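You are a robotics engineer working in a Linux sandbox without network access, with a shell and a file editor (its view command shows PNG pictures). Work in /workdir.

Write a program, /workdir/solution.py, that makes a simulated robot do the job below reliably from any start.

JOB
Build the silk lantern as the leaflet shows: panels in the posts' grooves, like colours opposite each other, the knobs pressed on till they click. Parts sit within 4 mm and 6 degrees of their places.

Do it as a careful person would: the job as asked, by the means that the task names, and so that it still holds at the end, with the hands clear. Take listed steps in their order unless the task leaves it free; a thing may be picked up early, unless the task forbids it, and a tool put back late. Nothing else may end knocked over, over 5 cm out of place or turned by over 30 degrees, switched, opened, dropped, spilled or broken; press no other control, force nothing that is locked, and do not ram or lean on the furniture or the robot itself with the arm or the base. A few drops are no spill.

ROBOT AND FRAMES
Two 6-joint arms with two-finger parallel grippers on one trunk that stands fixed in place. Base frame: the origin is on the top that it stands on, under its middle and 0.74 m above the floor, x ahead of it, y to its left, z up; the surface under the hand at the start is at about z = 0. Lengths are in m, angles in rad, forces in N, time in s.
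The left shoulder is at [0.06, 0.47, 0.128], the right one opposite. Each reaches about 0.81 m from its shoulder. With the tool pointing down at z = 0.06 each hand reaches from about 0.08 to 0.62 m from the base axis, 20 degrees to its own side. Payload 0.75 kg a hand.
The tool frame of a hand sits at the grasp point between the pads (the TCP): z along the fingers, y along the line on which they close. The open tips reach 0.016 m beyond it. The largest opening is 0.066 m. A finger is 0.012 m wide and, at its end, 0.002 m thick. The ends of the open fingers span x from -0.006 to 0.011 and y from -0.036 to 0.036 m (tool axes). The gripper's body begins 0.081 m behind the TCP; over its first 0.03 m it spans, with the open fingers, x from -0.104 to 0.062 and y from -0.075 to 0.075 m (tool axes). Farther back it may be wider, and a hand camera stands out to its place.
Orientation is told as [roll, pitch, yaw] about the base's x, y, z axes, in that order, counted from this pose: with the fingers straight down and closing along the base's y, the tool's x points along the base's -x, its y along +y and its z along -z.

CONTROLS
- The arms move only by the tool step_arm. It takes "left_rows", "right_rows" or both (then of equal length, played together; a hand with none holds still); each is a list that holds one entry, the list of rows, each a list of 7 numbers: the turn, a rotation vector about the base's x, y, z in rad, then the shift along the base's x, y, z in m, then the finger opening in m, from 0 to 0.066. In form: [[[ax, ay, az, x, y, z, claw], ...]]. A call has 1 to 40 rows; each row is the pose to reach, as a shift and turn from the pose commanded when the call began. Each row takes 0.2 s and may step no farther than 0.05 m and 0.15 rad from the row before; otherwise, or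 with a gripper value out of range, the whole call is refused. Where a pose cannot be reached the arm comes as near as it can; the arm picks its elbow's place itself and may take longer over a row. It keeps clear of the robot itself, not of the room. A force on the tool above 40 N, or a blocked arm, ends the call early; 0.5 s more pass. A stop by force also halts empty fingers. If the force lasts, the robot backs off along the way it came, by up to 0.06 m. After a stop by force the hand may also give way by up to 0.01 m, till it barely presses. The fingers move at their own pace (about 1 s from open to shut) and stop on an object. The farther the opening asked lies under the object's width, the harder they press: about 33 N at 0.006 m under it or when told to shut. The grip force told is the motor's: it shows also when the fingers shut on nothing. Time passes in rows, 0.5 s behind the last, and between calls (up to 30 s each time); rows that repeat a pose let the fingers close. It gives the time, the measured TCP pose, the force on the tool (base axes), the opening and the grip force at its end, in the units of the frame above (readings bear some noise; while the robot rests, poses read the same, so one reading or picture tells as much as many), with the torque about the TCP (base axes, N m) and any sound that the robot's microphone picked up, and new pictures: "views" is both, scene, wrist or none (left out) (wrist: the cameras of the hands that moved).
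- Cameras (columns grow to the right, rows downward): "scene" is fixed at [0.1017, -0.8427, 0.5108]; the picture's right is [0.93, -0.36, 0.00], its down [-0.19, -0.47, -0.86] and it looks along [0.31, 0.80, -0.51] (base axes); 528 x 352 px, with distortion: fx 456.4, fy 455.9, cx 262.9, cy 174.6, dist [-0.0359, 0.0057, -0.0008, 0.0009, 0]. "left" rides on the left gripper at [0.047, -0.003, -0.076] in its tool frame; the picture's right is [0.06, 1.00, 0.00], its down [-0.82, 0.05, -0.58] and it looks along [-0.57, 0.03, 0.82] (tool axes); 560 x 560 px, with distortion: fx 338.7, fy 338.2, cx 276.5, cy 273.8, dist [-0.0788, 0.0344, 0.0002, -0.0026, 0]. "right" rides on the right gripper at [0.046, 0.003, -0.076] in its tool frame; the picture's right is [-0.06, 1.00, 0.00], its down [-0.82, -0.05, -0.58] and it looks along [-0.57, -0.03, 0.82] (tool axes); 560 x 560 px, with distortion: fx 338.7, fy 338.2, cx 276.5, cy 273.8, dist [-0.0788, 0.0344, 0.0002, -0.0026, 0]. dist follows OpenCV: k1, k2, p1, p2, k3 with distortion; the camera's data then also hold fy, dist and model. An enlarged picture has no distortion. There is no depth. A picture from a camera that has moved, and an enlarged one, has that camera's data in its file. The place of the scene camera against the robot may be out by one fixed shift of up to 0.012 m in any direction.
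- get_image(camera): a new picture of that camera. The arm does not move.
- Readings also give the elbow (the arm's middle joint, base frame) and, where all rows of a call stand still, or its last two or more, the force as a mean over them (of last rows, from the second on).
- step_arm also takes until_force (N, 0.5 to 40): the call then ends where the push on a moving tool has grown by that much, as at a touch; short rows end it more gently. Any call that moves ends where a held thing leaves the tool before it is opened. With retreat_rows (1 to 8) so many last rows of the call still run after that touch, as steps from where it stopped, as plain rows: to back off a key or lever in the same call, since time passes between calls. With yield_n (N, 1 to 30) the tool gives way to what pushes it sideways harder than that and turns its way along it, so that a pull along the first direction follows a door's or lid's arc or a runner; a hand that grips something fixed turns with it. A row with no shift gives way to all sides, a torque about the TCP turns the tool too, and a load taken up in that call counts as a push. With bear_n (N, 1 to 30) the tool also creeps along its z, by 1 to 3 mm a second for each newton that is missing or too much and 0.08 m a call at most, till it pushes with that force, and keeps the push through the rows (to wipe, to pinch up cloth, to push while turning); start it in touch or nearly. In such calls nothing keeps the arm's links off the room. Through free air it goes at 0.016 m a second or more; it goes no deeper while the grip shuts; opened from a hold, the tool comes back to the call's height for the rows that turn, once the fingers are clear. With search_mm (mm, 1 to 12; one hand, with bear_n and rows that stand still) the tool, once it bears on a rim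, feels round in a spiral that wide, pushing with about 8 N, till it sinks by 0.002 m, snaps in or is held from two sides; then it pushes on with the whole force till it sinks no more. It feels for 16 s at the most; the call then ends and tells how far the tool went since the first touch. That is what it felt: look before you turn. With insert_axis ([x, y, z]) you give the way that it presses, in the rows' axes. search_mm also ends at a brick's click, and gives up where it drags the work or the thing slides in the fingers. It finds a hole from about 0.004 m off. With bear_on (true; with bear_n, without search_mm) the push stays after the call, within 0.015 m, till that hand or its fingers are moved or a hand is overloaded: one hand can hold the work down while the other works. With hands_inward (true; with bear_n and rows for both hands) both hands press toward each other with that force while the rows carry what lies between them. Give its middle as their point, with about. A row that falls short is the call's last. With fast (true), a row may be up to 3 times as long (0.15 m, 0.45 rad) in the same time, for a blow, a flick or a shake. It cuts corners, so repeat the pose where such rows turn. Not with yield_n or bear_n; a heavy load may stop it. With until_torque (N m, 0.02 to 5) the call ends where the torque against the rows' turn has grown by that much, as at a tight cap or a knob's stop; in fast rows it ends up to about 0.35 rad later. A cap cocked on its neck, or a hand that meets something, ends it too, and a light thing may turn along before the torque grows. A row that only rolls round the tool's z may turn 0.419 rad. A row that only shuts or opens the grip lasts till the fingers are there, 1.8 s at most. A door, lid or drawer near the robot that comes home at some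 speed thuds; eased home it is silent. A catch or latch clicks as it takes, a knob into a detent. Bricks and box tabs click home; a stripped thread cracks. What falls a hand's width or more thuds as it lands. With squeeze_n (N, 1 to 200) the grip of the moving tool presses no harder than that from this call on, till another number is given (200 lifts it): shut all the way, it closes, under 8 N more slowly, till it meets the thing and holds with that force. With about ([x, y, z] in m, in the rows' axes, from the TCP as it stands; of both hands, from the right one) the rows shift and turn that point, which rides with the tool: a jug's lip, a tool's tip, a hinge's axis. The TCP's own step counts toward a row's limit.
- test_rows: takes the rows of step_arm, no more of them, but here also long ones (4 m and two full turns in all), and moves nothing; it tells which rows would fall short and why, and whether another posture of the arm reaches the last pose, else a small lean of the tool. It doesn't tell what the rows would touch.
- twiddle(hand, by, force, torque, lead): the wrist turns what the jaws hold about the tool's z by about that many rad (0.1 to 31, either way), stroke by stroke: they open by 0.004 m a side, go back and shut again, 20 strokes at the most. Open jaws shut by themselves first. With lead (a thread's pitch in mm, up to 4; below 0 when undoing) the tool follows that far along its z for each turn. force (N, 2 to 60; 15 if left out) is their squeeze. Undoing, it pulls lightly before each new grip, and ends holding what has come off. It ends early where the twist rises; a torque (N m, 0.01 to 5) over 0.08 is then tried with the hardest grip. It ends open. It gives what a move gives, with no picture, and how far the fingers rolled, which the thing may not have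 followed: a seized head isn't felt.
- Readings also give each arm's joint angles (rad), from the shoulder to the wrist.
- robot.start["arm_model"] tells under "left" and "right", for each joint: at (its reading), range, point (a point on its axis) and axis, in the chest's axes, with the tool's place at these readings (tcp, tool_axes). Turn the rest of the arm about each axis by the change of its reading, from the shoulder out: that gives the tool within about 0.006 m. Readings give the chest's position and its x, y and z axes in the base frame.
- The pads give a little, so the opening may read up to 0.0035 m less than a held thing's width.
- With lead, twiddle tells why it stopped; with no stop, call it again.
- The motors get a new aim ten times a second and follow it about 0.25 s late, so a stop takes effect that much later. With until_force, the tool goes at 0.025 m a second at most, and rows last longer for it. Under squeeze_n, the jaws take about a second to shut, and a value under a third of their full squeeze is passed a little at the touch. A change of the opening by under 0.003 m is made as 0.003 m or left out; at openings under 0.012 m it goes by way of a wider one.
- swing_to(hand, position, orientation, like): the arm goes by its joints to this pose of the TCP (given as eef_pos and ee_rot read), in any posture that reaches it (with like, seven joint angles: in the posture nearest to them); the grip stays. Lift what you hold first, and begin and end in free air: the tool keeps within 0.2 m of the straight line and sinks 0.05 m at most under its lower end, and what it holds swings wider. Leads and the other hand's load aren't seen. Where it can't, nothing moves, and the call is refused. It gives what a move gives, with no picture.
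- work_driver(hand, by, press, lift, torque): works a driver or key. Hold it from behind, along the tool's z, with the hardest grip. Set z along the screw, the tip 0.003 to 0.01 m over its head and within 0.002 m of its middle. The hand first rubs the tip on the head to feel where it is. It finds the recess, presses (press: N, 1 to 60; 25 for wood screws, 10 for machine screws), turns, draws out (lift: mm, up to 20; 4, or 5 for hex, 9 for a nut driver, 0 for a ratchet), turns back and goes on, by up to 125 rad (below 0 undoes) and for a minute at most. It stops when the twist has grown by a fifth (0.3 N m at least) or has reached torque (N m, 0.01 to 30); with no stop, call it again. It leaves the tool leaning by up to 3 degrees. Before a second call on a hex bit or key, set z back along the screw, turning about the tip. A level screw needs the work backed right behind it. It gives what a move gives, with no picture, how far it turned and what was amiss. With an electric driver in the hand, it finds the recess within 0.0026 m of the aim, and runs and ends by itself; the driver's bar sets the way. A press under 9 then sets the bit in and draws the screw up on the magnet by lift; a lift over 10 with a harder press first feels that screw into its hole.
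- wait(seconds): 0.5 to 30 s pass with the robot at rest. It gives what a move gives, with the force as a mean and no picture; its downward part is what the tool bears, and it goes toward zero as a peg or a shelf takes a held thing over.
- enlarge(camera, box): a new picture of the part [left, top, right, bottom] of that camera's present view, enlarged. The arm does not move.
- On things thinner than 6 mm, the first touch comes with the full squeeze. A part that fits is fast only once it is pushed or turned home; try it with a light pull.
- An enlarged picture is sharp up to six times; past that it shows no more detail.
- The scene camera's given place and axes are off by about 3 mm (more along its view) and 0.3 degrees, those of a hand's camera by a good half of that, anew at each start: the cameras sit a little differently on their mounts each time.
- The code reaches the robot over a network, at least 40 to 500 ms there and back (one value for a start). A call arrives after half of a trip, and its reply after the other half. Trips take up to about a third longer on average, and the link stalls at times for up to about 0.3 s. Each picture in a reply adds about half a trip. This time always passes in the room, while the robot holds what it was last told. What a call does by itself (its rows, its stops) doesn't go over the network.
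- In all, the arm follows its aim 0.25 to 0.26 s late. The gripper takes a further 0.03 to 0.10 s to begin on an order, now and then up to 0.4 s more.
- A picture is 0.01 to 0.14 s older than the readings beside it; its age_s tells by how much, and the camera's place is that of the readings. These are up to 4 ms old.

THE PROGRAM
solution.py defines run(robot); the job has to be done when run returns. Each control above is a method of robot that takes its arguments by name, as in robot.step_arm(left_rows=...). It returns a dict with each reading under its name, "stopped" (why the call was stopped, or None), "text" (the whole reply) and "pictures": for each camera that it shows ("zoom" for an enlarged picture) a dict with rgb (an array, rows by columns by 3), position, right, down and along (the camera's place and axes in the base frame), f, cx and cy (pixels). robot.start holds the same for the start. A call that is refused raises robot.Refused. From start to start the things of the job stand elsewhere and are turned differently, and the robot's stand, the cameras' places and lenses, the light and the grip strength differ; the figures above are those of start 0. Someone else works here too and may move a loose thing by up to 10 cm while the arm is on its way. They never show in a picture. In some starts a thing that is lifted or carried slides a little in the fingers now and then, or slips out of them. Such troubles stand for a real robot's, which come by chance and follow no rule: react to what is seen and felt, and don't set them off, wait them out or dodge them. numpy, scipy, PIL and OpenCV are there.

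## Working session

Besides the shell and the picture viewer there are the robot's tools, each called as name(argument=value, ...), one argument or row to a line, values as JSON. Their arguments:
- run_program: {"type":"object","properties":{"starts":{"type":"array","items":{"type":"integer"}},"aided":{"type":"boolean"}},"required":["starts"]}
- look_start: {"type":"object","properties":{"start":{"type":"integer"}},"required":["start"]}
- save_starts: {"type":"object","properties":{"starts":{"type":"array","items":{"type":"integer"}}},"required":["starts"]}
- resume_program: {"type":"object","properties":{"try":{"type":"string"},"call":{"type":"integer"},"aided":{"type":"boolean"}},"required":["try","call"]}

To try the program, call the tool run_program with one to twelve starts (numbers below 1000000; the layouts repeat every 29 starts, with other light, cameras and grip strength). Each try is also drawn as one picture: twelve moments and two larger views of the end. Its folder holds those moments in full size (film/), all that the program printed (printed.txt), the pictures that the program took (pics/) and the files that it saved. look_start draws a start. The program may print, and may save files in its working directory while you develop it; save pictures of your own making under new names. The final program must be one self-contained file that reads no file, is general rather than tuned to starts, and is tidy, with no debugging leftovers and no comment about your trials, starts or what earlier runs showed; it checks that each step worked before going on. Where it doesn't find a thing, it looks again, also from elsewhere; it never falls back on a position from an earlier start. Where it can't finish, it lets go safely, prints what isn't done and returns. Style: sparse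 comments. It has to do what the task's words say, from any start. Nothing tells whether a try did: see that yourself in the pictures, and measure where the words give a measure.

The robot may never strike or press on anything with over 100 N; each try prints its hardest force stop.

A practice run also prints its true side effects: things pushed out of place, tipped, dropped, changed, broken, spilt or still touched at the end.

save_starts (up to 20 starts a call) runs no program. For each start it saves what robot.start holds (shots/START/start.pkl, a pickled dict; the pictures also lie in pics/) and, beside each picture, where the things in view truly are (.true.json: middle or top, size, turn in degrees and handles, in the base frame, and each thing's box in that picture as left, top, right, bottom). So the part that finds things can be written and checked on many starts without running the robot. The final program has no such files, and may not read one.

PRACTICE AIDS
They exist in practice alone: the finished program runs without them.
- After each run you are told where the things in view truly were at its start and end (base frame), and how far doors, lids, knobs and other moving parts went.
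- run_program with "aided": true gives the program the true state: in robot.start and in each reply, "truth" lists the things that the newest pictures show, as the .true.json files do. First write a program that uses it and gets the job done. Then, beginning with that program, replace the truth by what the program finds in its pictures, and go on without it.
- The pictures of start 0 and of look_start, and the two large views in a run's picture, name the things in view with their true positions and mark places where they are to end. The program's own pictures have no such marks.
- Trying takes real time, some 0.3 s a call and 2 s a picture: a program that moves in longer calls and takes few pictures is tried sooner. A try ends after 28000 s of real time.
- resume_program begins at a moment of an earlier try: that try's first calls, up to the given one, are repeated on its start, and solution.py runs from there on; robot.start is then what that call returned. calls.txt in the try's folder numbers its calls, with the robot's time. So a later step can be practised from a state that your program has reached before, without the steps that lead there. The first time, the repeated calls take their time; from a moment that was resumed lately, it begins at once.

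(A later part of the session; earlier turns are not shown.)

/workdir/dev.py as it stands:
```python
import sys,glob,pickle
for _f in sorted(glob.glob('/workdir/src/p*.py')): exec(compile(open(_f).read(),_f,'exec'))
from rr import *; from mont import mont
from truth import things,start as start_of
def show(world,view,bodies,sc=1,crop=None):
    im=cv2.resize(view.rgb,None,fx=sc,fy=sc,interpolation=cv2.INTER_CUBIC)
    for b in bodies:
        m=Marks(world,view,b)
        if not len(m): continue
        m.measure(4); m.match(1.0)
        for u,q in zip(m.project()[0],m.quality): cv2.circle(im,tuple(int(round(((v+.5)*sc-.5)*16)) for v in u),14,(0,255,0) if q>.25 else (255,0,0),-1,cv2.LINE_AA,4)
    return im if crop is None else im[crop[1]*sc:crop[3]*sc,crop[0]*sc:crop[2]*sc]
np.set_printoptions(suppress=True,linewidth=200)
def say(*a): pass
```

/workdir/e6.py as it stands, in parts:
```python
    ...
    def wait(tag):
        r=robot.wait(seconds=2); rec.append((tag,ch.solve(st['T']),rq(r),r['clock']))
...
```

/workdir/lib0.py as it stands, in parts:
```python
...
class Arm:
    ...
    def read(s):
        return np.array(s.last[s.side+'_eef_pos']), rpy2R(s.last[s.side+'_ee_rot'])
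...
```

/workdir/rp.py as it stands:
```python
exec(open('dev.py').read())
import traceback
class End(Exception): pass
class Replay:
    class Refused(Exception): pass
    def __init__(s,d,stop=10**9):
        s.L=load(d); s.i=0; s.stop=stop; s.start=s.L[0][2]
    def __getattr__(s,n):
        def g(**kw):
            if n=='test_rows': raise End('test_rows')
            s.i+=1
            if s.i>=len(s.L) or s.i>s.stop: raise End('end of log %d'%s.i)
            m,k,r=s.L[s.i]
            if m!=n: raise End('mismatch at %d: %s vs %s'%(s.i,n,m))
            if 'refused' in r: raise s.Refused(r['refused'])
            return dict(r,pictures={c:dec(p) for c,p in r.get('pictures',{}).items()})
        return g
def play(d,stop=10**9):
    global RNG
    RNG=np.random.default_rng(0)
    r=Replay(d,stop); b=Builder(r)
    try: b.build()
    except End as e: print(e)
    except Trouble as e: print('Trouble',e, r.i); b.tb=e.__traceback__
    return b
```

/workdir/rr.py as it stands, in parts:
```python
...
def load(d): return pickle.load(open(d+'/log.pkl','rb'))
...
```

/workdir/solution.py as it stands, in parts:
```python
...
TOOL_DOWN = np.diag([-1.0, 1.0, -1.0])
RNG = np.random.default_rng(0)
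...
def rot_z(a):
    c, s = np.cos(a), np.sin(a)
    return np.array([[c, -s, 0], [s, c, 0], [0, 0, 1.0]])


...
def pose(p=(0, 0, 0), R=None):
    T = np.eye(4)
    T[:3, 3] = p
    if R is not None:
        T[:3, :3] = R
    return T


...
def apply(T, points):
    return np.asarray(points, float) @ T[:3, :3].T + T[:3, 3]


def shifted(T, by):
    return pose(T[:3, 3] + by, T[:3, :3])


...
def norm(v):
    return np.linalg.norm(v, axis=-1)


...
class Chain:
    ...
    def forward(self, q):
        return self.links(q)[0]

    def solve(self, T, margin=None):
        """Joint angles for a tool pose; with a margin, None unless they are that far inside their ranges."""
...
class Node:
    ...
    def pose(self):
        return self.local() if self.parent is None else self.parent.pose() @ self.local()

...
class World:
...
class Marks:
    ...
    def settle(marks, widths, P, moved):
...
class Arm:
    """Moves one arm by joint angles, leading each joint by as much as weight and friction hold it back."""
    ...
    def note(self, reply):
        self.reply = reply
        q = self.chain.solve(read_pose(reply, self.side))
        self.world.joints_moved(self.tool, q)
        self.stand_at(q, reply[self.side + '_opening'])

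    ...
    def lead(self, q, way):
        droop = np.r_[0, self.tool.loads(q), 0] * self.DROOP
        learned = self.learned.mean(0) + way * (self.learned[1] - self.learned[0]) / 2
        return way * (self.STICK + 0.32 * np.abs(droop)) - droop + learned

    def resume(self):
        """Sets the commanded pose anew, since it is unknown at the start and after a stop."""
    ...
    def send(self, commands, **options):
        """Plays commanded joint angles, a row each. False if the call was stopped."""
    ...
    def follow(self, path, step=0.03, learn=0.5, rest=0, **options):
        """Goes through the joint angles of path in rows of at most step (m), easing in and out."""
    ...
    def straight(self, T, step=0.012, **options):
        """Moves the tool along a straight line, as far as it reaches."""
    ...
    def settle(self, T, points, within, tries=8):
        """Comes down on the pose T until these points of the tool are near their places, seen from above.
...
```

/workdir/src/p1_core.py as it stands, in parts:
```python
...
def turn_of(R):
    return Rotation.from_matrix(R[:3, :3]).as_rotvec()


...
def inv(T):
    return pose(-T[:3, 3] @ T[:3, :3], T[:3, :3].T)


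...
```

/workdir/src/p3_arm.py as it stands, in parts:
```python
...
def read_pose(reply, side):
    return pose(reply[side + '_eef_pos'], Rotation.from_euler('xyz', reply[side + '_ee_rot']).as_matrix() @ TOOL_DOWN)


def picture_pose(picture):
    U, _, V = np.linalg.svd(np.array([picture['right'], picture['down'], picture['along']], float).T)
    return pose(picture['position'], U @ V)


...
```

View /workdir/v/a.png

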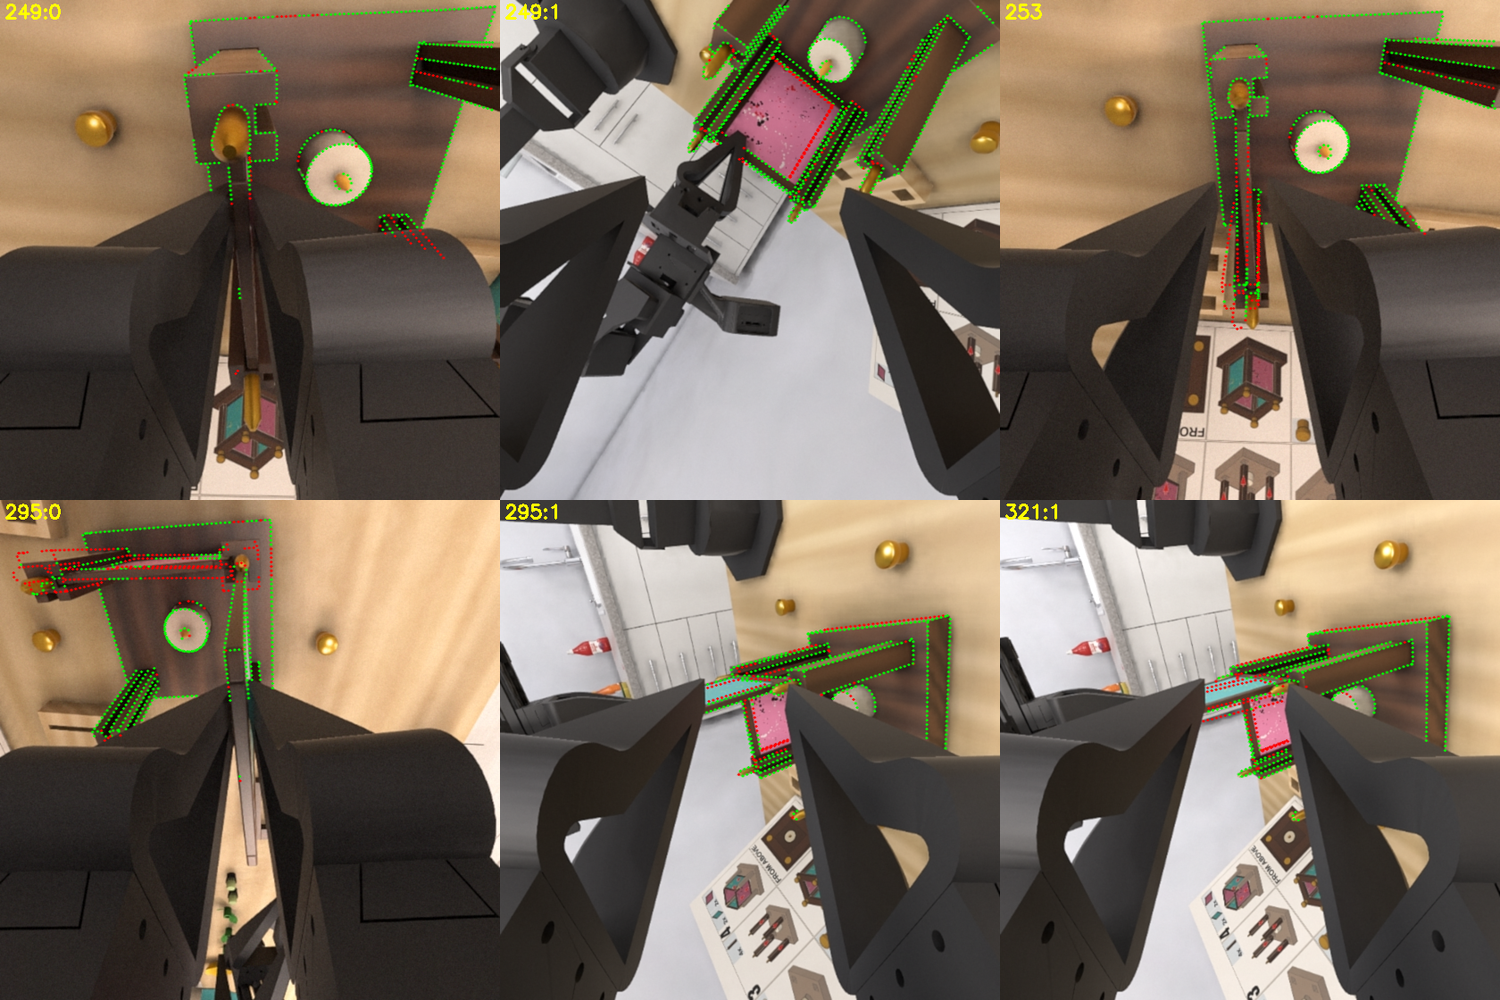

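```bash
cd /workdir && export OMP_NUM_THREADS=1 && cat > f1.py <<'E'
exec(open('rp.py').read())
L=load('runs/017_start2')
out=[]
for i in (200,294,221):
    n,kw,r=L[i]; print(i,n,kw)
    p=dec(list(r['pictures'].values())[0]); im=p['rgb']
    c=cv2.resize(im[0:560,190:370],None,fx=2,fy=2,interpolation=cv2.INTER_CUBIC)
    c=(255*(c/255.)**0.6).astype(np.uint8)
    for y in range(0,560,40): cv2.putText(c,str(y),(0,y*2+4),0,.4,(255,255,0),1)
    for x in range(200,370,40): cv2.putText(c,'|'+str(x),((x-190)*2,1110),0,.4,(255,255,0),1)
    out.append(c)
cv2.imwrite('v/a.png',np.hstack(out)[:,:,::-1])
E
python f1.py; ls runs/017_start2/film | head -20
```

```text
200 step_arm {'right_rows': [[[0.020038696896654475, -0.022298868270299914, 0.013107188959302123, -0.0013224258648565912, -0.004843652286959002, 0.020793316780166382, 0.0], [0.025471421439289866, -0.03302341823192322, 0.022132157070419135, -0.002596725488765439, -0.0093258953614124, 0.038142491616245666, 0.0], [0.03598594828141284, -0.04906753523367345, 0.038902558076484496, -0.006808431188834452, -0.016871100540885503, 0.06664890467296072, 0.0], [0.04606755721355928, -0.06523896519404898, 0.055284101066892216, -0.012273635094911028, -0.025691182960321315, 0.09452711231746078, 0.0], [0.055742793904521346, -0.08150692113387233, 0.07127950696104564, -0.018973295933920886, -0.03573608174896371, 0.1216617672528977, 0.0], [0.06503925472518902, -0.09784279985546972, 0.08689445187839247, -0.02688269328420534, -0.04695061610256039, 0.14794190260356385, 0.0], [0.07398533666399107, -0.11422035821147293, 0.10213746895907656, -0.03597162248491076, -0.059274888564707015, 0.17326136348168283, 0.0], [0.08260998353499333, -0.13061586629956798, 0.11701983074093314, -0.046204607749754656, -0.07264469550276677, 0.1975191954109732, 0.0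], [0.0909424308138281, -0.14700823651642364, 0.13155541398440146, -0.057541130731825485, -0.08699194105388251, 0.22061999062171747, 0.0], [0.0990081800559387, -0.1633823921868236, 0.1457567710315901, -0.06993509239306406, -0.10224580820677955, 0.24247419677194262, 0.0], [0.10334204488408552, -0.17237386298087776, 0.15343210584545106, -0.07718478747031993, -0.1109947917753649, 0.2539321665089489, 0.0], [0.10567807171227389, -0.1772725586767826, 0.15758013026123355, -0.08126465224678153, -0.11586836886492831, 0.26000764511713104, 0.0], [0.10683902120874446, -0.1797202487578269, 0.15964418596706215, -0.08333718706611404, -0.11833112681447942, 0.26299837984734564, 0.0], [0.0974149877385073, -0.16888357748677715, 0.16059254032226217, -0.08249600115015387, -0.11881916581754058, 0.2572123508904557, 0.0], [0.08979053734658755, -0.15981466255854848, 0.16168147941168995, -0.0830185823614239, -0.12134810505141806, 0.25275341240169635, 0.0], [0.0773122647968414, -0.1444645951872159, 0.16336580522321986, -0.08434739685307319, -0.12594376926938528, 0.2446501044792684, 0.0], [0.06511737733226536, -0.12882892500250565, 0.16488031614559617, -0.08626392924338028, -0.1310129069140702, 0.2357283537476658, 0.0], [0.0525360721085291, -0.11345276633606972, 0.16570794191759988, -0.08865960774938669, -0.13668013662553785, 0.22601402890704905, 0.0], [0.039475466436100164, -0.09839676059625276, 0.165926455066945, -0.09154165794854618, -0.14295401458518275, 0.21553455158511395, 0.0], [0.026613508170439174, -0.0831133877821691, 0.16610512497886692, -0.0950560773597276, -0.14969514063275774, 0.2043200462008389, 0.0], [0.013951473502019389, -0.06760578532404943, 0.1662429895710294, -0.09921736411450255, -0.15689466095452914, 0.19240222541332433, 0.0], [0.001490620278230234, -0.051877206399338134, 0.16633919282478746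, -0.10403870844518098, -0.1645423220028971, 0.17981450411157388, 0.0], [-0.010767811130675412, -0.035931018086075, 0.16639298840436137, -0.10953190979112559, -0.17262648016064347, 0.16659191222653655, 0.0], [-0.02282259686922951, -0.019770699240500948, 0.16640374302740255, -0.11570729540199731, -0.18113411579535105, 0.152771001857861, 0.0], [-0.029364500357023652, -0.010791817327608201, 0.1663914586567547, -0.11939794739827386, -0.18598848348866032, 0.14492817323443666, 0.0], [-0.03289673714685788, -0.0058808659338139, 0.1663788308922671, -0.1214971199265758, -0.18868539155310654, 0.14058119967965402, 0.0], [-0.03465314189380563, -0.003422147845043784, 0.16637093829864308, -0.12256952419253253, -0.19004662215616908, 0.13838985751176294, 0.0]]]}
00_0s.png
01_28s.png
02_55s.png
03_91s.png
04_116s.png
05_146s.png
06_200s.png
07_262s.png
08_325s.png
09_408s.png
10_510s.png
11_620s.pngTraceback (most recent call last):
  File "/workdir/f1.py", line 6, in <module>
    p=dec(list(r['pictures'].values())[0]); im=p['rgb']
          ~~~~~~~~~~~~~~~~~~~~~~~~~~~~^^^
IndexError: list index out of range
```

View /workdir/v/a.png

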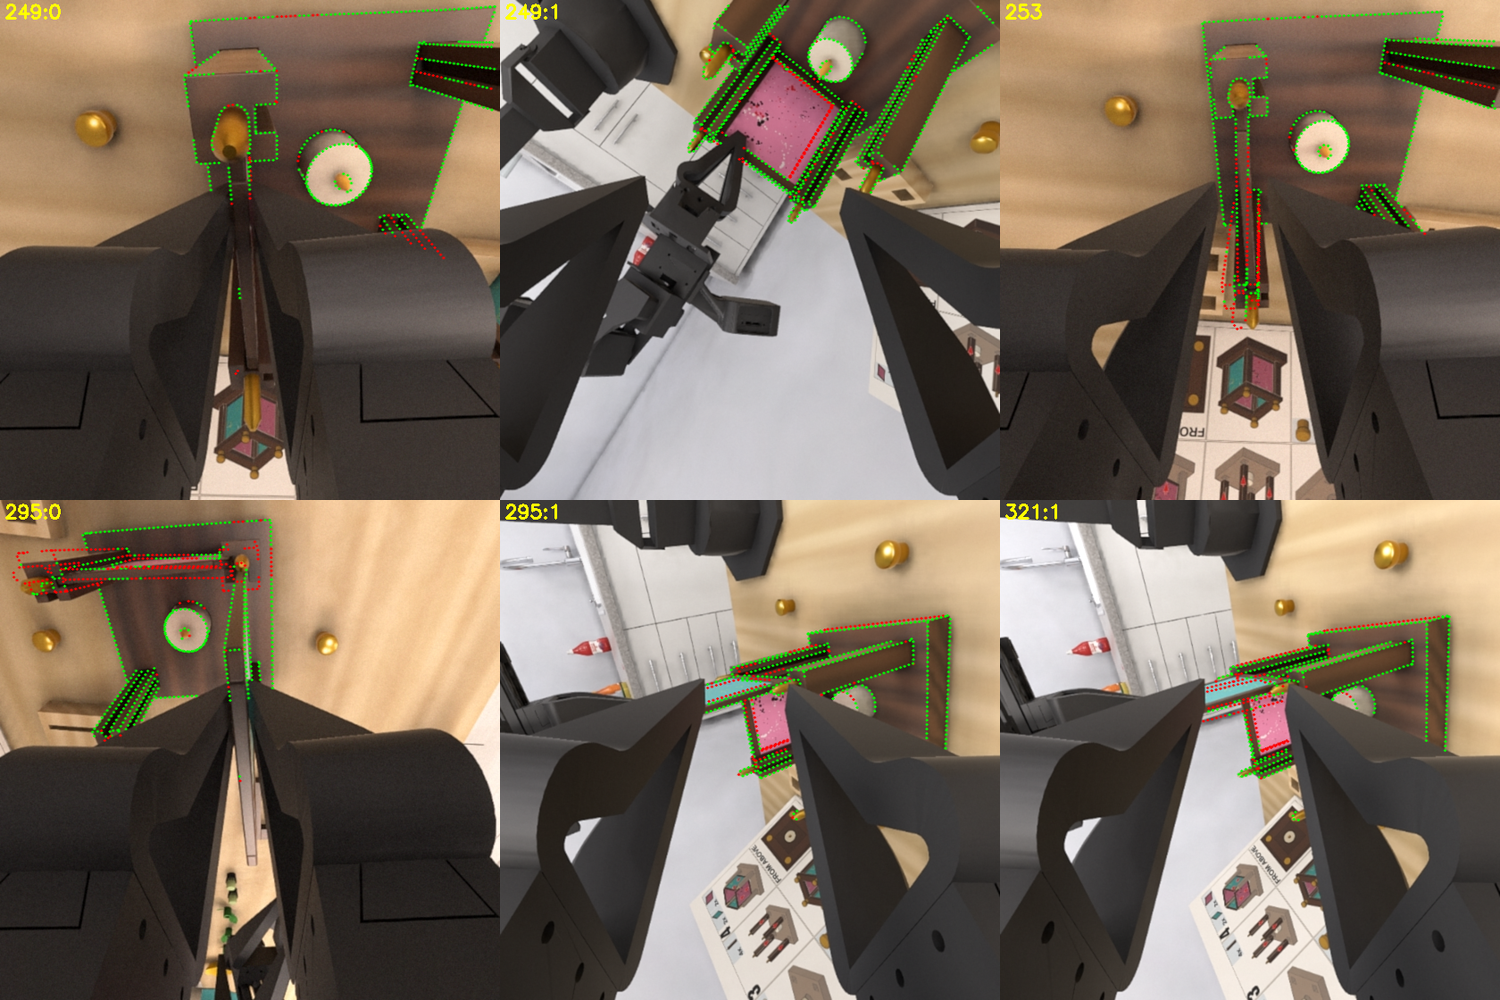

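```bash
cd /workdir && export OMP_NUM_THREADS=1 && rm -f v/a.png && sed -i 's/(200,294,221)/(201,294,221)/; s/; print(i,n,kw)//' f1.py && python f1.py && python - <<'E'
import cv2
a=cv2.imread('/workdir/v/a.png'); s=cv2.imread('/workdir/runs/017_start2/film/08_325s.png'); print(a.shape,s.shape)
E
```

```text
(1120, 1080, 3) (400, 640, 3)
```

View /workdir/v/a.png

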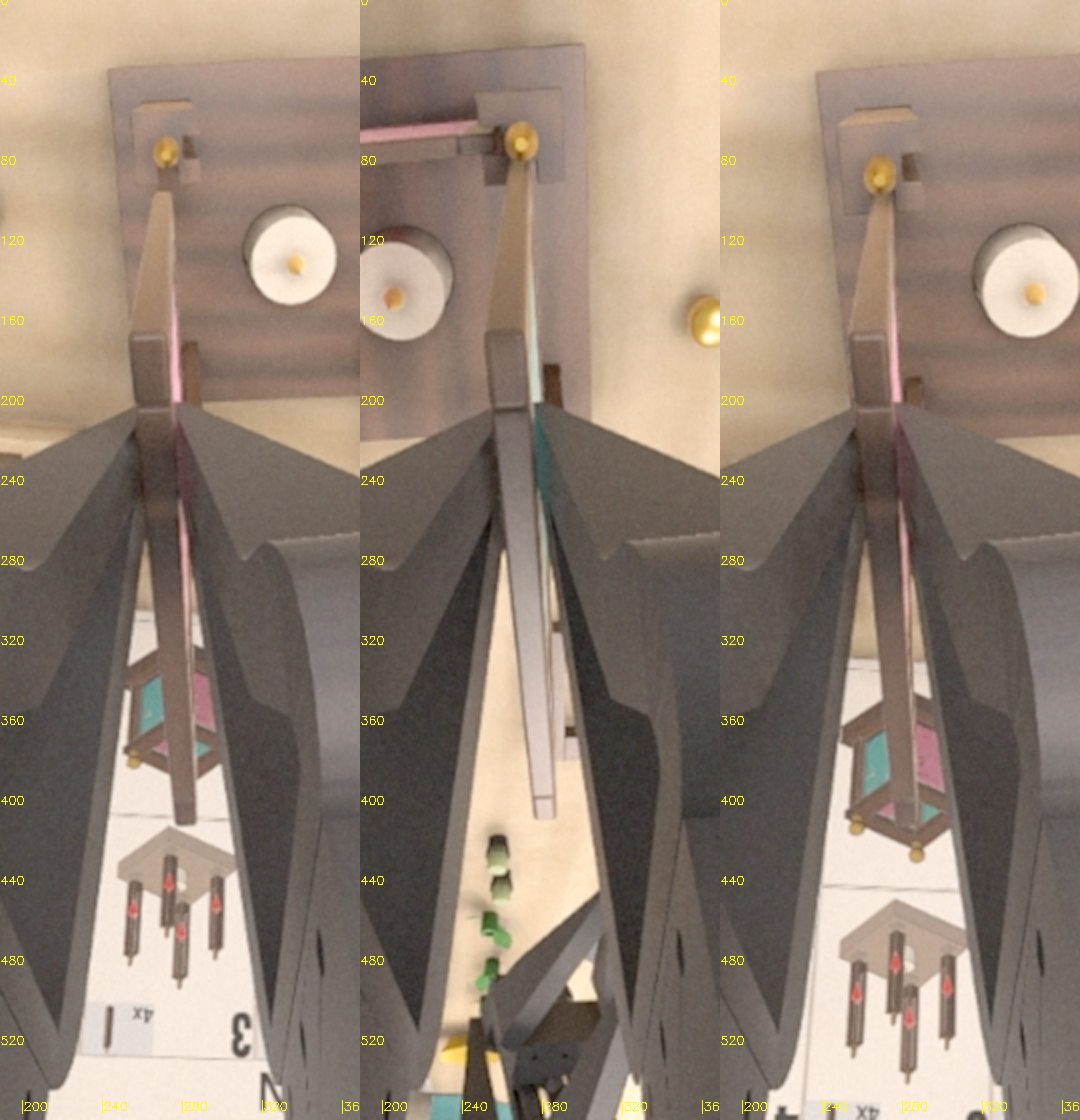

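```bash
cd /workdir && export OMP_NUM_THREADS=1 && cp solution.py /tmp/last_solution.py && cat > exp1.py <<'E'

def run(robot):
    w=World(); a=Arm(robot,w,'right'); a.resume()
    np.set_printoptions(precision=1,suppress=True,linewidth=150)
    last=[None]; send=a.send
    def s2(c,**o): last[0]=np.array(c[-1]); return send(c,**o)
    a.send=s2
    for P,yaw in (((0.33,-0.22,0.27),0.3),((0.42,-0.15,0.27),1.8)):
        T=pose(P,rot_z(yaw)@TOOL_DOWN); a.follow([a.chain.solve(T)])
        feet=np.array([[0.021,0,0.12],[-0.075,0,0.12]])
        for k in range(8):
            Tk=shifted(T,RNG.normal(size=3)*0.001)
            a.settle(Tk,feet,0.0005,2); q0=a.q.copy(); c=last[0].copy(); f0=apply(a.pose(),feet)
            if k%2:
                c2=a.q+a.lead(a.q,a.way*np.array([0,1,0,0,0,0])); c2[1]=c[1]; send([c2,c2]); c=c2
            q1=a.q.copy()
            send([c+np.array([0,1,0,0,0,0])*d for d in np.linspace(0,0.016,5)[1:]])
            print(k%2,(q1-q0)*1e3,(a.q-q1)*1e3,((apply(a.pose(),feet)-f0)*1e3).ravel())
E
cat src/p1* src/p2* src/p3* exp1.py > solution.py
```

```text
(no output)
```

run_program(
  starts=[2],
)

```text
start 2: the program ran to its end; ended at 105 s after 56 calls; force stops 0; side effects: none; picture: runs/018_start2/film.png
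truly, at the start (base frame, m): lantern base middle [0.306, -0.209, 0.015], turned -83.0 degrees; battery candle middle [0.109, -0.249, 0.033], turned -88.0 degrees; grooved post middle [0.439, -0.293, 0.088], turned -92.0 degrees; grooved post middle [0.437, -0.353, 0.088], turned -2.0 degrees; grooved post middle [0.497, -0.356, 0.088], turned -92.0 degrees; grooved post middle [0.499, -0.296, 0.088], turned 178.0 degrees; pink silk panel middle [0.439, 0.058, 0.065], turned -2.0 degrees; teal silk panel middle [0.437, 0.017, 0.065], turned -2.0 degrees; pink silk panel middle [0.434, -0.079, 0.065], turned -2.0 degrees; teal silk panel middle [0.436, -0.029, 0.065], turned -2.0 degrees; lantern frame middle [0.173, 0.078, 0.006], turned -85.0 degrees; brass knob middle [0.207, -0.366, 0.013], turned 147.0 degrees; brass knob middle [0.461, -0.181, 0.013], turned -110.0 degrees; brass knob middle [0.298, -0.361, 0.013], turned 35.0 degrees; brass knob middle [0.167, -0.192, 0.013], turned -144.0 degrees; panel holder middle [0.436, -0.008, 0.014], turned -92.0 degrees
truly, at the end (base frame, m): lantern base middle [0.306, -0.209, 0.015], turned -83.0 degrees; battery candle middle [0.109, -0.249, 0.033], turned -88.0 degrees; grooved post middle [0.439, -0.293, 0.088], turned -92.0 degrees; grooved post middle [0.437, -0.353, 0.088], turned -2.0 degrees; grooved post middle [0.497, -0.356, 0.088], turned -92.0 degrees; grooved post middle [0.499, -0.296, 0.088], turned 178.0 degrees; pink silk panel middle [0.439, 0.058, 0.065], turned -2.0 degrees; teal silk panel middle [0.437, 0.017, 0.065], turned -2.0 degrees; pink silk panel middle [0.434, -0.079, 0.065], turned -2.0 degrees; teal silk panel middle [0.436, -0.029, 0.065], turned -2.0 degrees; lantern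 frame middle [0.173, 0.078, 0.006], turned -85.0 degrees; brass knob middle [0.207, -0.366, 0.013], turned 147.0 degrees; brass knob middle [0.461, -0.181, 0.013], turned -110.0 degrees; brass knob middle [0.298, -0.361, 0.013], turned 35.0 degrees; brass knob middle [0.167, -0.192, 0.013], turned -144.0 degrees; panel holder middle [0.436, -0.008, 0.014], turned -92.0 degrees
0 [0. 0. 0. 0. 0. 0.] [-0.7  0.4  2.6  0.1 -7.4 -0.7] [ 1.4  1.  -1.   1.4  1.  -0.6]
1 [-1.4 -2.2 -0.3  0.   0.3 -1.4] [ 0.6 -0.1 -0.2 -1.3 -2.4  0.4] [ 1.  -0.   0.9  1.  -0.   1.4]
0 [0. 0. 0. 0. 0. 0.] [-0.4 -1.1  5.4  0.  -4.3 -8.4] [ 0.  -0.4 -1.2 -0.2  0.4 -1.2]
1 [-0.2 -0.2 -0.1  0.   0.3 -0.2] [ 0.1  0.2 -0.3 -0.9 -1.8  0. ] [0.6 0.2 0.1 0.6 0.2 0.3]
0 [0. 0. 0. 0. 0. 0.] [-2.5 -2.6  6.9  2.7 -5.6 -4.1] [-0.1 -0.2 -1.1 -0.2 -0.  -1.1]
1 [-0.1 -0.5  1.6  0.9 -1.6  0. ] [-0.4 -0.2 -0.5  0.5 -2.9 -0.3] [ 0.6  0.9 -0.2  0.6  0.9  0.1]
0 [0. 0. 0. 0. 0. 0.] [ 0.  -1.9  3.3 -1.7 -5.1 -0.3] [ 0.9  0.  -0.4  0.9  0.  -0. ]
1 [-0.  -0.5  0.6  0.  -0.1 -0. ] [ 0.1  0.2 -1.  -0.4 -0.2 -0. ] [0.2 0.  0.2 0.2 0.  0.3]
0 [0. 0. 0. 0. 0. 0.] [-0.5  0.2 10.9 -0.9 -8.3 -0.8] [ 0.6 -0.1 -3.1  0.6 -0.1 -3.2]
1 [ 0.5 -3.2 -1.7 -0.2 -1.8 -0.5] [ 0.1 -2.8  3.7 -0.9 -0.5 -0.2] [0.2 0.1 2.3 0.1 0.1 2.5]
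0 [0. 0. 0. 0. 0. 0.] [ -0.1  -3.5  18.5   0.5 -14.2  -2.9] [ 0.4  0.5 -3.5  0.2  0.4 -3.5]
1 [-0.6 -0.5  2.7  1.4 -4.  -0.1] [ 0.1  0.3  0.5 -1.4  1.  -0.5] [ 0.4  0.  -0.8  0.4  0.  -0.8]
0 [0. 0. 0. 0. 0. 0.] [ -0.1  -0.8  28.    0.8 -19.7   0.2] [ 0.3  0.5 -7.3  0.3  0.5 -7.6]
1 [ 0.6 -6.7  1.6  0.2 -3.   0.7] [-0.4 -4.   8.   1.  -2.3  0. ] [-0.7  0.   2.4 -0.7  0.   2.8]
0 [0. 0. 0. 0. 0. 0.] [ -0.2  -2.2  20.9  -0.3 -15.1  -1.3] [ 0.5  0.2 -4.7  0.4  0.2 -4.8]
1 [ 0.   0.3 -0.9  0.   0.6  0. ] [-0.  -1.7  7.3  0.3 -9.2  1.1] [ 1.   1.  -1.1  1.1  1.  -0.9]
```

```bash
cd /workdir && export OMP_NUM_THREADS=1 && cat > exp1.py <<'E'

def run(robot):
    w=World(); a=Arm(robot,w,'right'); a.resume()
    T=pose((0.42,-0.15,0.27),rot_z(1.8)@TOOL_DOWN); c=a.chain.solve(T); a.send([c,c])
    f=lambda v:' '.join('%4.0f'%x for x in v*1e3)
    for j,d,n in ((1,0.008,7),(1,-0.008,7),(4,0.005,5),(2,0.005,5)):
        q0=a.q.copy(); out=[]
        for k in range(n):
            c=c+np.eye(6)[j]*d; a.send([c]); out.append(f(a.q-c))
        print(j,d,'|'.join(out))
    for k in range(3):
        a.send([c]); print(f(a.q-c))
    a.note(robot.wait(seconds=3)); print(f(a.q-c))
E
cat src/p1* src/p2* src/p3* exp1.py > solution.py
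```

```text
(no output)
```

run_program(
  starts=[2],
)

```text
start 2: the program ran to its end; ended at 31 s after 30 calls; force stops 0; side effects: none; picture: runs/019_start2/film.png
truly, at the start (base frame, m): lantern base middle [0.306, -0.209, 0.015], turned -83.0 degrees; battery candle middle [0.109, -0.249, 0.033], turned -88.0 degrees; grooved post middle [0.439, -0.293, 0.088], turned -92.0 degrees; grooved post middle [0.437, -0.353, 0.088], turned -2.0 degrees; grooved post middle [0.497, -0.356, 0.088], turned -92.0 degrees; grooved post middle [0.499, -0.296, 0.088], turned 178.0 degrees; pink silk panel middle [0.439, 0.058, 0.065], turned -2.0 degrees; teal silk panel middle [0.437, 0.017, 0.065], turned -2.0 degrees; pink silk panel middle [0.434, -0.079, 0.065], turned -2.0 degrees; teal silk panel middle [0.436, -0.029, 0.065], turned -2.0 degrees; lantern frame middle [0.173, 0.078, 0.006], turned -85.0 degrees; brass knob middle [0.207, -0.366, 0.013], turned 147.0 degrees; brass knob middle [0.461, -0.181, 0.013], turned -110.0 degrees; brass knob middle [0.298, -0.361, 0.013], turned 35.0 degrees; brass knob middle [0.167, -0.192, 0.013], turned -144.0 degrees; panel holder middle [0.436, -0.008, 0.014], turned -92.0 degrees
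truly, at the end (base frame, m): lantern base middle [0.306, -0.209, 0.015], turned -83.0 degrees; battery candle middle [0.109, -0.249, 0.033], turned -88.0 degrees; grooved post middle [0.439, -0.293, 0.088], turned -92.0 degrees; grooved post middle [0.437, -0.353, 0.088], turned -2.0 degrees; grooved post middle [0.497, -0.356, 0.088], turned -92.0 degrees; grooved post middle [0.499, -0.296, 0.088], turned 178.0 degrees; pink silk panel middle [0.439, 0.058, 0.065], turned -2.0 degrees; teal silk panel middle [0.437, 0.017, 0.065], turned -2.0 degrees; pink silk panel middle [0.434, -0.079, 0.065], turned -2.0 degrees; teal silk panel middle [0.436, -0.029, 0.065], turned -2.0 degrees; lantern frame middle [0.173, 0.078, 0.006], turned -85.0 degrees; brass knob middle [0.207, -0.366, 0.013], turned 147.0 degrees; brass knob middle [0.461, -0.181, 0.013], turned -110.0 degrees; brass knob middle [0.298, -0.361, 0.013], turned 35.0 degrees; brass knob middle [0.167, -0.192, 0.013], turned -144.0 degrees; panel holder middle [0.436, -0.008, 0.014], turned -92.0 degrees
1 0.008    1   12    7   -1    1    0|   1   11    7   -1    2   -0|   1    8   11   -1   -3   -1|   1   13    2   -1    6    1|   1    5   22    1  -12    0|   0    3   16    0   -1    0|   1    8    8   -0    3    1
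1 -0.008    1   20    3   -0    4    1|  -0   27   -5   -0    6   -1|  -2   32    8    2   -3    1|  -2   30    8    3   -3   -0|  -1   29   10    1   -3   -0|  -1   35    5    2   -1   -0|  -1   30   12   -0   -4    0
4 0.005   -2   24   13    2   -3   -1|  -2   26    5    3   -0    1|  -1   28    1    2   -1    1|  -2   25    4    1    4    0|  -2   25    3    1   -1    0
2 0.005   -2   26    3    0    5   -1|  -1   27   -1   -1    1    0|  -2   23   11    0   -4    1|  -1   25    7    0   -4    0|  -1   25   15    0   -8    0
  -1   25   15    0   -8    0
  -1   22   19   -1  -11    0
  -1   22   20   -1  -12    0
  -1   23   14   -1   -7    0
```

```bash
cd /workdir && export OMP_NUM_THREADS=1 && cat > exp1.py <<'E'

def run(robot):
    w=World(); a=Arm(robot,w,'right'); a.resume()
    T=pose((0.42,-0.15,0.27),rot_z(1.8)@TOOL_DOWN); c=a.chain.solve(T); a.send([c,c])
    f=lambda v:' '.join('%.0f'%x for x in v*1e3)
    def swing(c):
        T=a.chain.forward(c); ang=Rotation.from_matrix(T[:3,:3]@TOOL_DOWN.T).as_euler('xyz')
        a.note(robot.swing_to(hand='right',position=T[:3,3].tolist(),orientation=ang.tolist(),like=list(a.reply['right_joint angles']))); a.command=T
    def rep(name,fn,n):
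        out=[]; t=a.reply['clock']
        for k in range(n): fn(); out.append(f(a.q-c))
        print(name,'%.1fs'%((a.reply['clock']-t)/n),'|'.join(out))
    rep('wait',lambda:a.note(robot.wait(seconds=0.5)),8)
    rep('zero',lambda:a.send([c]),8)
    rep('wait',lambda:a.note(robot.wait(seconds=0.5)),4)
    rep('swing',lambda:swing(c),5)
    def st(j,d):
        c[j]+=d; swing(c)
    rep('sh+',lambda:st(1,0.008),8)
    rep('sh-',lambda:st(1,-0.008),8)
    rep('wr+',lambda:st(4,0.003),8)
    rep('wa+',lambda:st(0,0.002),8)
    rep('wait',lambda:a.note(robot.wait(seconds=0.5)),4)
E
cat src/p1* src/p2* src/p3* exp1.py > solution.py
```

```text
(no output)
```

run_program(
  starts=[2],
)

```text
start 2: the program ran to its end; ended at 59 s after 63 calls; force stops 0; side effects: none; picture: runs/020_start2/film.png
truly, at the start (base frame, m): lantern base middle [0.306, -0.209, 0.015], turned -83.0 degrees; battery candle middle [0.109, -0.249, 0.033], turned -88.0 degrees; grooved post middle [0.439, -0.293, 0.088], turned -92.0 degrees; grooved post middle [0.437, -0.353, 0.088], turned -2.0 degrees; grooved post middle [0.497, -0.356, 0.088], turned -92.0 degrees; grooved post middle [0.499, -0.296, 0.088], turned 178.0 degrees; pink silk panel middle [0.439, 0.058, 0.065], turned -2.0 degrees; teal silk panel middle [0.437, 0.017, 0.065], turned -2.0 degrees; pink silk panel middle [0.434, -0.079, 0.065], turned -2.0 degrees; teal silk panel middle [0.436, -0.029, 0.065], turned -2.0 degrees; lantern frame middle [0.173, 0.078, 0.006], turned -85.0 degrees; brass knob middle [0.207, -0.366, 0.013], turned 147.0 degrees; brass knob middle [0.461, -0.181, 0.013], turned -110.0 degrees; brass knob middle [0.298, -0.361, 0.013], turned 35.0 degrees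; brass knob middle [0.167, -0.192, 0.013], turned -144.0 degrees; panel holder middle [0.436, -0.008, 0.014], turned -92.0 degrees
truly, at the end (base frame, m): lantern base middle [0.306, -0.209, 0.015], turned -83.0 degrees; battery candle middle [0.109, -0.249, 0.033], turned -88.0 degrees; grooved post middle [0.439, -0.293, 0.088], turned -92.0 degrees; grooved post middle [0.437, -0.353, 0.088], turned -2.0 degrees; grooved post middle [0.497, -0.356, 0.088], turned -92.0 degrees; grooved post middle [0.499, -0.296, 0.088], turned 178.0 degrees; pink silk panel middle [0.439, 0.058, 0.065], turned -2.0 degrees; teal silk panel middle [0.437, 0.017, 0.065], turned -2.0 degrees; pink silk panel middle [0.434, -0.079, 0.065], turned -2.0 degrees; teal silk panel middle [0.436, -0.029, 0.065], turned -2.0 degrees; lantern frame middle [0.173, 0.078, 0.006], turned -85.0 degrees; brass knob middle [0.207, -0.366, 0.013], turned 147.0 degrees; brass knob middle [0.461, -0.181, 0.013], turned -110.0 degrees; brass knob middle [0.298, -0.361, 0.013], turned 35.0 degrees; brass knob middle [0.167, -0.192, 0.013], turned -144.0 degrees; panel holder middle [0.436, -0.008, 0.014], turned -92.0 degrees
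wait 1.1s 1 1 26 -1 -10 6|1 2 25 -1 -10 7|1 3 23 -1 -9 6|1 4 22 -1 -8 6|1 4 22 -1 -8 6|1 2 24 -2 -11 6|1 2 23 -2 -11 6|1 2 23 -2 -11 6
zero 0.8s 1 5 19 -1 -7 6|1 2 23 -1 -11 6|1 3 23 -1 -11 6|1 3 22 -1 -10 6|1 3 22 -1 -10 6|1 3 22 -1 -10 6|1 4 20 -1 -10 7|1 4 19 -1 -9 6
wait 1.1s 1 4 19 -1 -9 6|1 4 19 -1 -9 6|1 5 18 -1 -8 6|1 5 18 -1 -8 6
swing 0.8s 1 5 18 -1 -9 6|1 5 18 -1 -9 6|1 6 17 -1 -8 6|1 6 17 -1 -8 6|1 6 17 -1 -8 6
sh+ 0.8s 0 5 11 -1 -1 0|2 3 11 -2 -1 2|0 1 14 -1 -5 0|1 0 12 -1 -6 2|0 8 10 -1 0 -0|1 10 8 -3 2 0|1 3 15 -1 -6 0|1 8 9 -2 -0 1
sh- 0.8s 1 20 5 -2 3 1|1 26 7 -0 2 1|1 32 7 -1 -3 1|1 37 7 -1 4 1|1 39 6 0 6 1|1 26 13 -1 -6 0|1 33 10 -0 3 0|1 36 3 0 5 0
wr+ 0.8s 1 29 9 -1 -5 0|1 26 12 1 -3 0|1 26 12 -1 -5 0|1 24 14 -0 -2 0|1 24 13 -0 -4 0|1 25 10 -0 1 0|1 26 8 -0 -1 0|1 24 11 -0 -5 0
wa+ 0.8s -2 25 9 1 -2 0|-3 26 7 1 -1 0|-3 24 9 -1 0 4|-3 24 0 -0 10 3|-4 24 -0 -0 10 4|-2 23 2 -1 8 3|-5 24 6 1 -3 2|-4 23 8 2 -2 2
wait 1.1s -4 23 6 2 -1 2|-3 21 9 0 -3 2|-3 21 9 0 -3 1|-3 22 6 -1 -1 0
```

```bash
cd /workdir && export OMP_NUM_THREADS=1 && cat > f2.py <<'E'
exec(open('rp.py').read())
L=load('runs/017_start2'); st=L[0][2]
mount=inv(read_pose(st,'right'))@picture_pose(st['pictures']['right'])
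print([k for k in L[221][2]], [k for k in L[223][2]]); print({k:v for k,v in L[223][2]['pictures']['zoom'].items() if k!='rgb'})
last=None
for i in list(range(207,238)):
    n,kw,r=L[i]
    if 'right_eef_pos' in r and n!='get_image' and n!='enlarge': last=read_pose(r,'right'); print(i,n); continue
    if kw.get('camera')=='right':
        p=list(r['pictures'].values())[0]; T=picture_pose(p)@inv(mount)
        print(' ',i,n,((T-last)[:3,3]*1e3).round(1),(turn_of(T@inv(last))*1e3).round(1),p.get('age_s'))
E
python f2.py
```

```text
['stopped', 'text', 'taken', 'pictures'] ['stopped', 'text', '5.05 times; it has an f, cx and cy of its own', 'pictures']
{'position': array([ 0.243 , -0.2676,  0.328 ]), 'right': array([-0.0274,  0.9996,  0.0003]), 'down': array([0.821 , 0.0223, 0.5706]), 'along': array([ 0.5704,  0.0159, -0.8212]), 'f': 1712.1, 'cx': 271.6, 'cy': 345.3, 'age_s': 0.042}Traceback (most recent call last):
  File "/workdir/f2.py", line 11, in <module>
    print(' ',i,n,((T-last)[:3,3]*1e3).round(1),(turn_of(T@inv(last))*1e3).round(1),p.get('age_s'))
                    ~^~~~~
TypeError: unsupported operand type(s) for -: 'float' and 'NoneType'
```

```bash
cd /workdir && export OMP_NUM_THREADS=1 && sed -i 's/range(207,238)/range(209,238)/; /^print(\[k/d' f2.py && python f2.py
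```

```text
209 step_arm
  210 get_image [-0.1 -0.3 -0.5] [0.7 1.2 1.4] 0.017
  212 enlarge [-0.1 -0.3 -0.6] [0.5 1.5 1.4] 0.016
  213 enlarge [-0.1 -0.3 -0.7] [0.4 1.6 1.4] 0.023
215 step_arm
216 step_arm
217 step_arm
218 step_arm
219 step_arm
220 step_arm
  221 get_image [-0.1 -0.2 -0.1] [0.3 1.4 2.6] 0.047
  223 enlarge [-0.1 -0.3 -0.1] [0.2 1.4 2.6] 0.042
  224 enlarge [-0.2 -0.3 -0.1] [0.2 1.4 2.6] 0.016
226 step_arm
  227 get_image [-0.1 -0.3 -0.2] [1.7 2.1 2.6] 0.036
  229 enlarge [-0.1 -0.3 -0.3] [1.5 2.4 2.5] 0.034
  230 enlarge [-0.1 -0.3 -0.4] [1.5 2.5 2.5] 0.022
232 step_arm
  233 get_image [-0.1 -0.2  0. ] [1.8 1.4 1.9] 0.023
  235 enlarge [-0.3 -0.2 -0.2] [1.6 1.7 2.1] 0.021
  236 enlarge [-0.3 -0.2 -0.2] [1.5 1.8 2.1] 0.029
```

```bash
cd /workdir && export OMP_NUM_THREADS=1 && cat > exp1.py <<'E'

def run(robot):
    w=World(); a=Arm(robot,w,'right'); a.resume()
    feet=np.array([[0.021,0,0.12],[-0.075,0,0.12]]); res={}
    def shift(by,n):
        a.send([a.chain.solve(shifted(a.command,by*t)) for t in np.arange(1,n+1)/n])
    for P,yaw in (((0.33,-0.22,0.27),0.3),((0.42,-0.15,0.27),1.8),((0.25,-0.2,0.27),-1.2)):
        T=pose(P,rot_z(yaw)@TOOL_DOWN); a.follow([a.chain.solve(T)])
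        for k in range(40):
            m='ABCDE'[k%5]; Tk=shifted(T,RNG.normal(size=3)*0.001)
            a.straight(shifted(Tk,Z*0.006),0.004)
            if m in 'ABD': a.settle(Tk,feet,0.0004,8)
            if m=='C': a.settle(Tk,feet,0.0004,1)
            if m=='E':
                a.settle(shifted(Tk,Z*0.003),feet,0.0004,1)
                for j in range(8):
                    e=(apply(a.pose(),feet)-apply(Tk,feet)).mean(0)
                    if norm(e[:2])<0.0003 and j: break
                    shift(-e*(0.7,0.7,0.6),1)
            z0=a.pose()[2,3]; e0=(apply(a.pose(),feet)-apply(Tk,feet))[:,:2]
            if m=='A': a.straight(shifted(a.pose(),-Z*0.004),0.0015,learn=0)
            if m in 'BE': shift(-Z*0.004,3)
            if m=='D': shift(-Z*0.004,1)
            if m=='C': a.straight(shifted(Tk,-Z*0.004),0.0015,learn=0)
            e=(apply(a.pose(),feet)-apply(Tk,feet))[:,:2]
            res.setdefault(m,[]).append([norm(e0).max(),norm(e).max(),abs(z0-Tk[2,3]),z0-a.pose()[2,3]])
    for m,v in res.items():
        v=np.array(v)*1e3; print(m,'before, after, |dz0|, drop: median',np.median(v,0).round(2),'90%',np.percentile(v,90,axis=0).round(2),'min drop',v[:,3].min().round(1))
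E
cat src/p1* src/p2* src/p3* exp1.py > solution.py
```

```text
(no output)
```

run_program(
  starts=[2],
)

```text
start 2: the program ran to its end; ended at 994 s after 661 calls; force stops 0; side effects: none; picture: runs/021_start2/film.png
truly, at the start (base frame, m): lantern base middle [0.306, -0.209, 0.015], turned -83.0 degrees; battery candle middle [0.109, -0.249, 0.033], turned -88.0 degrees; grooved post middle [0.439, -0.293, 0.088], turned -92.0 degrees; grooved post middle [0.437, -0.353, 0.088], turned -2.0 degrees; grooved post middle [0.497, -0.356, 0.088], turned -92.0 degrees; grooved post middle [0.499, -0.296, 0.088], turned 178.0 degrees; pink silk panel middle [0.439, 0.058, 0.065], turned -2.0 degrees; teal silk panel middle [0.437, 0.017, 0.065], turned -2.0 degrees; pink silk panel middle [0.434, -0.079, 0.065], turned -2.0 degrees; teal silk panel middle [0.436, -0.029, 0.065], turned -2.0 degrees; lantern frame middle [0.173, 0.078, 0.006], turned -85.0 degrees; brass knob middle [0.207, -0.366, 0.013], turned 147.0 degrees; brass knob middle [0.461, -0.181, 0.013], turned -110.0 degrees; brass knob middle [0.298, -0.361, 0.013], turned 35.0 degrees; brass knob middle [0.167, -0.192, 0.013], turned -144.0 degrees; panel holder middle [0.436, -0.008, 0.014], turned -92.0 degrees
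truly, at the end (base frame, m): lantern base middle [0.306, -0.209, 0.015], turned -83.0 degrees; battery candle middle [0.109, -0.249, 0.033], turned -88.0 degrees; grooved post middle [0.439, -0.293, 0.088], turned -92.0 degrees; grooved post middle [0.437, -0.353, 0.088], turned -2.0 degrees; grooved post middle [0.497, -0.356, 0.088], turned -92.0 degrees; grooved post middle [0.499, -0.296, 0.088], turned 178.0 degrees; pink silk panel middle [0.439, 0.058, 0.065], turned -2.0 degrees; teal silk panel middle [0.437, 0.017, 0.065], turned -2.0 degrees; pink silk panel middle [0.434, -0.079, 0.065], turned -2.0 degrees; teal silk panel middle [0.436, -0.029, 0.065], turned -2.0 degrees; lantern frame middle [0.173, 0.078, 0.006], turned -85.0 degrees; brass knob middle [0.207, -0.366, 0.013], turned 147.0 degrees; brass knob middle [0.461, -0.181, 0.013], turned -110.0 degrees; brass knob middle [0.298, -0.361, 0.013], turned 35.0 degrees; brass knob middle [0.167, -0.192, 0.013], turned -144.0 degrees; panel holder middle [0.436, -0.008, 0.014], turned -92.0 degrees
A before, after, |dz0|, drop: median [0.31 0.52 0.45 4.  ] 90% [0.53 0.82 0.97 4.47] min drop 2.7
B before, after, |dz0|, drop: median [0.32 0.51 0.36 3.95] 90% [0.57 0.84 0.79 4.47] min drop 2.9
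C before, after, |dz0|, drop: median [0.78 0.69 0.48 4.05] 90% [1.19 1.09 0.9  5.21] min drop 2.3
D before, after, |dz0|, drop: median [0.32 0.58 0.33 4.2 ] 90% [0.52 1.02 0.94 4.4 ] min drop 3.0
E before, after, |dz0|, drop: median [0.41 0.81 0.5  3.85] 90% [0.97 1.59 1.63 4.7 ] min drop -0.3
```

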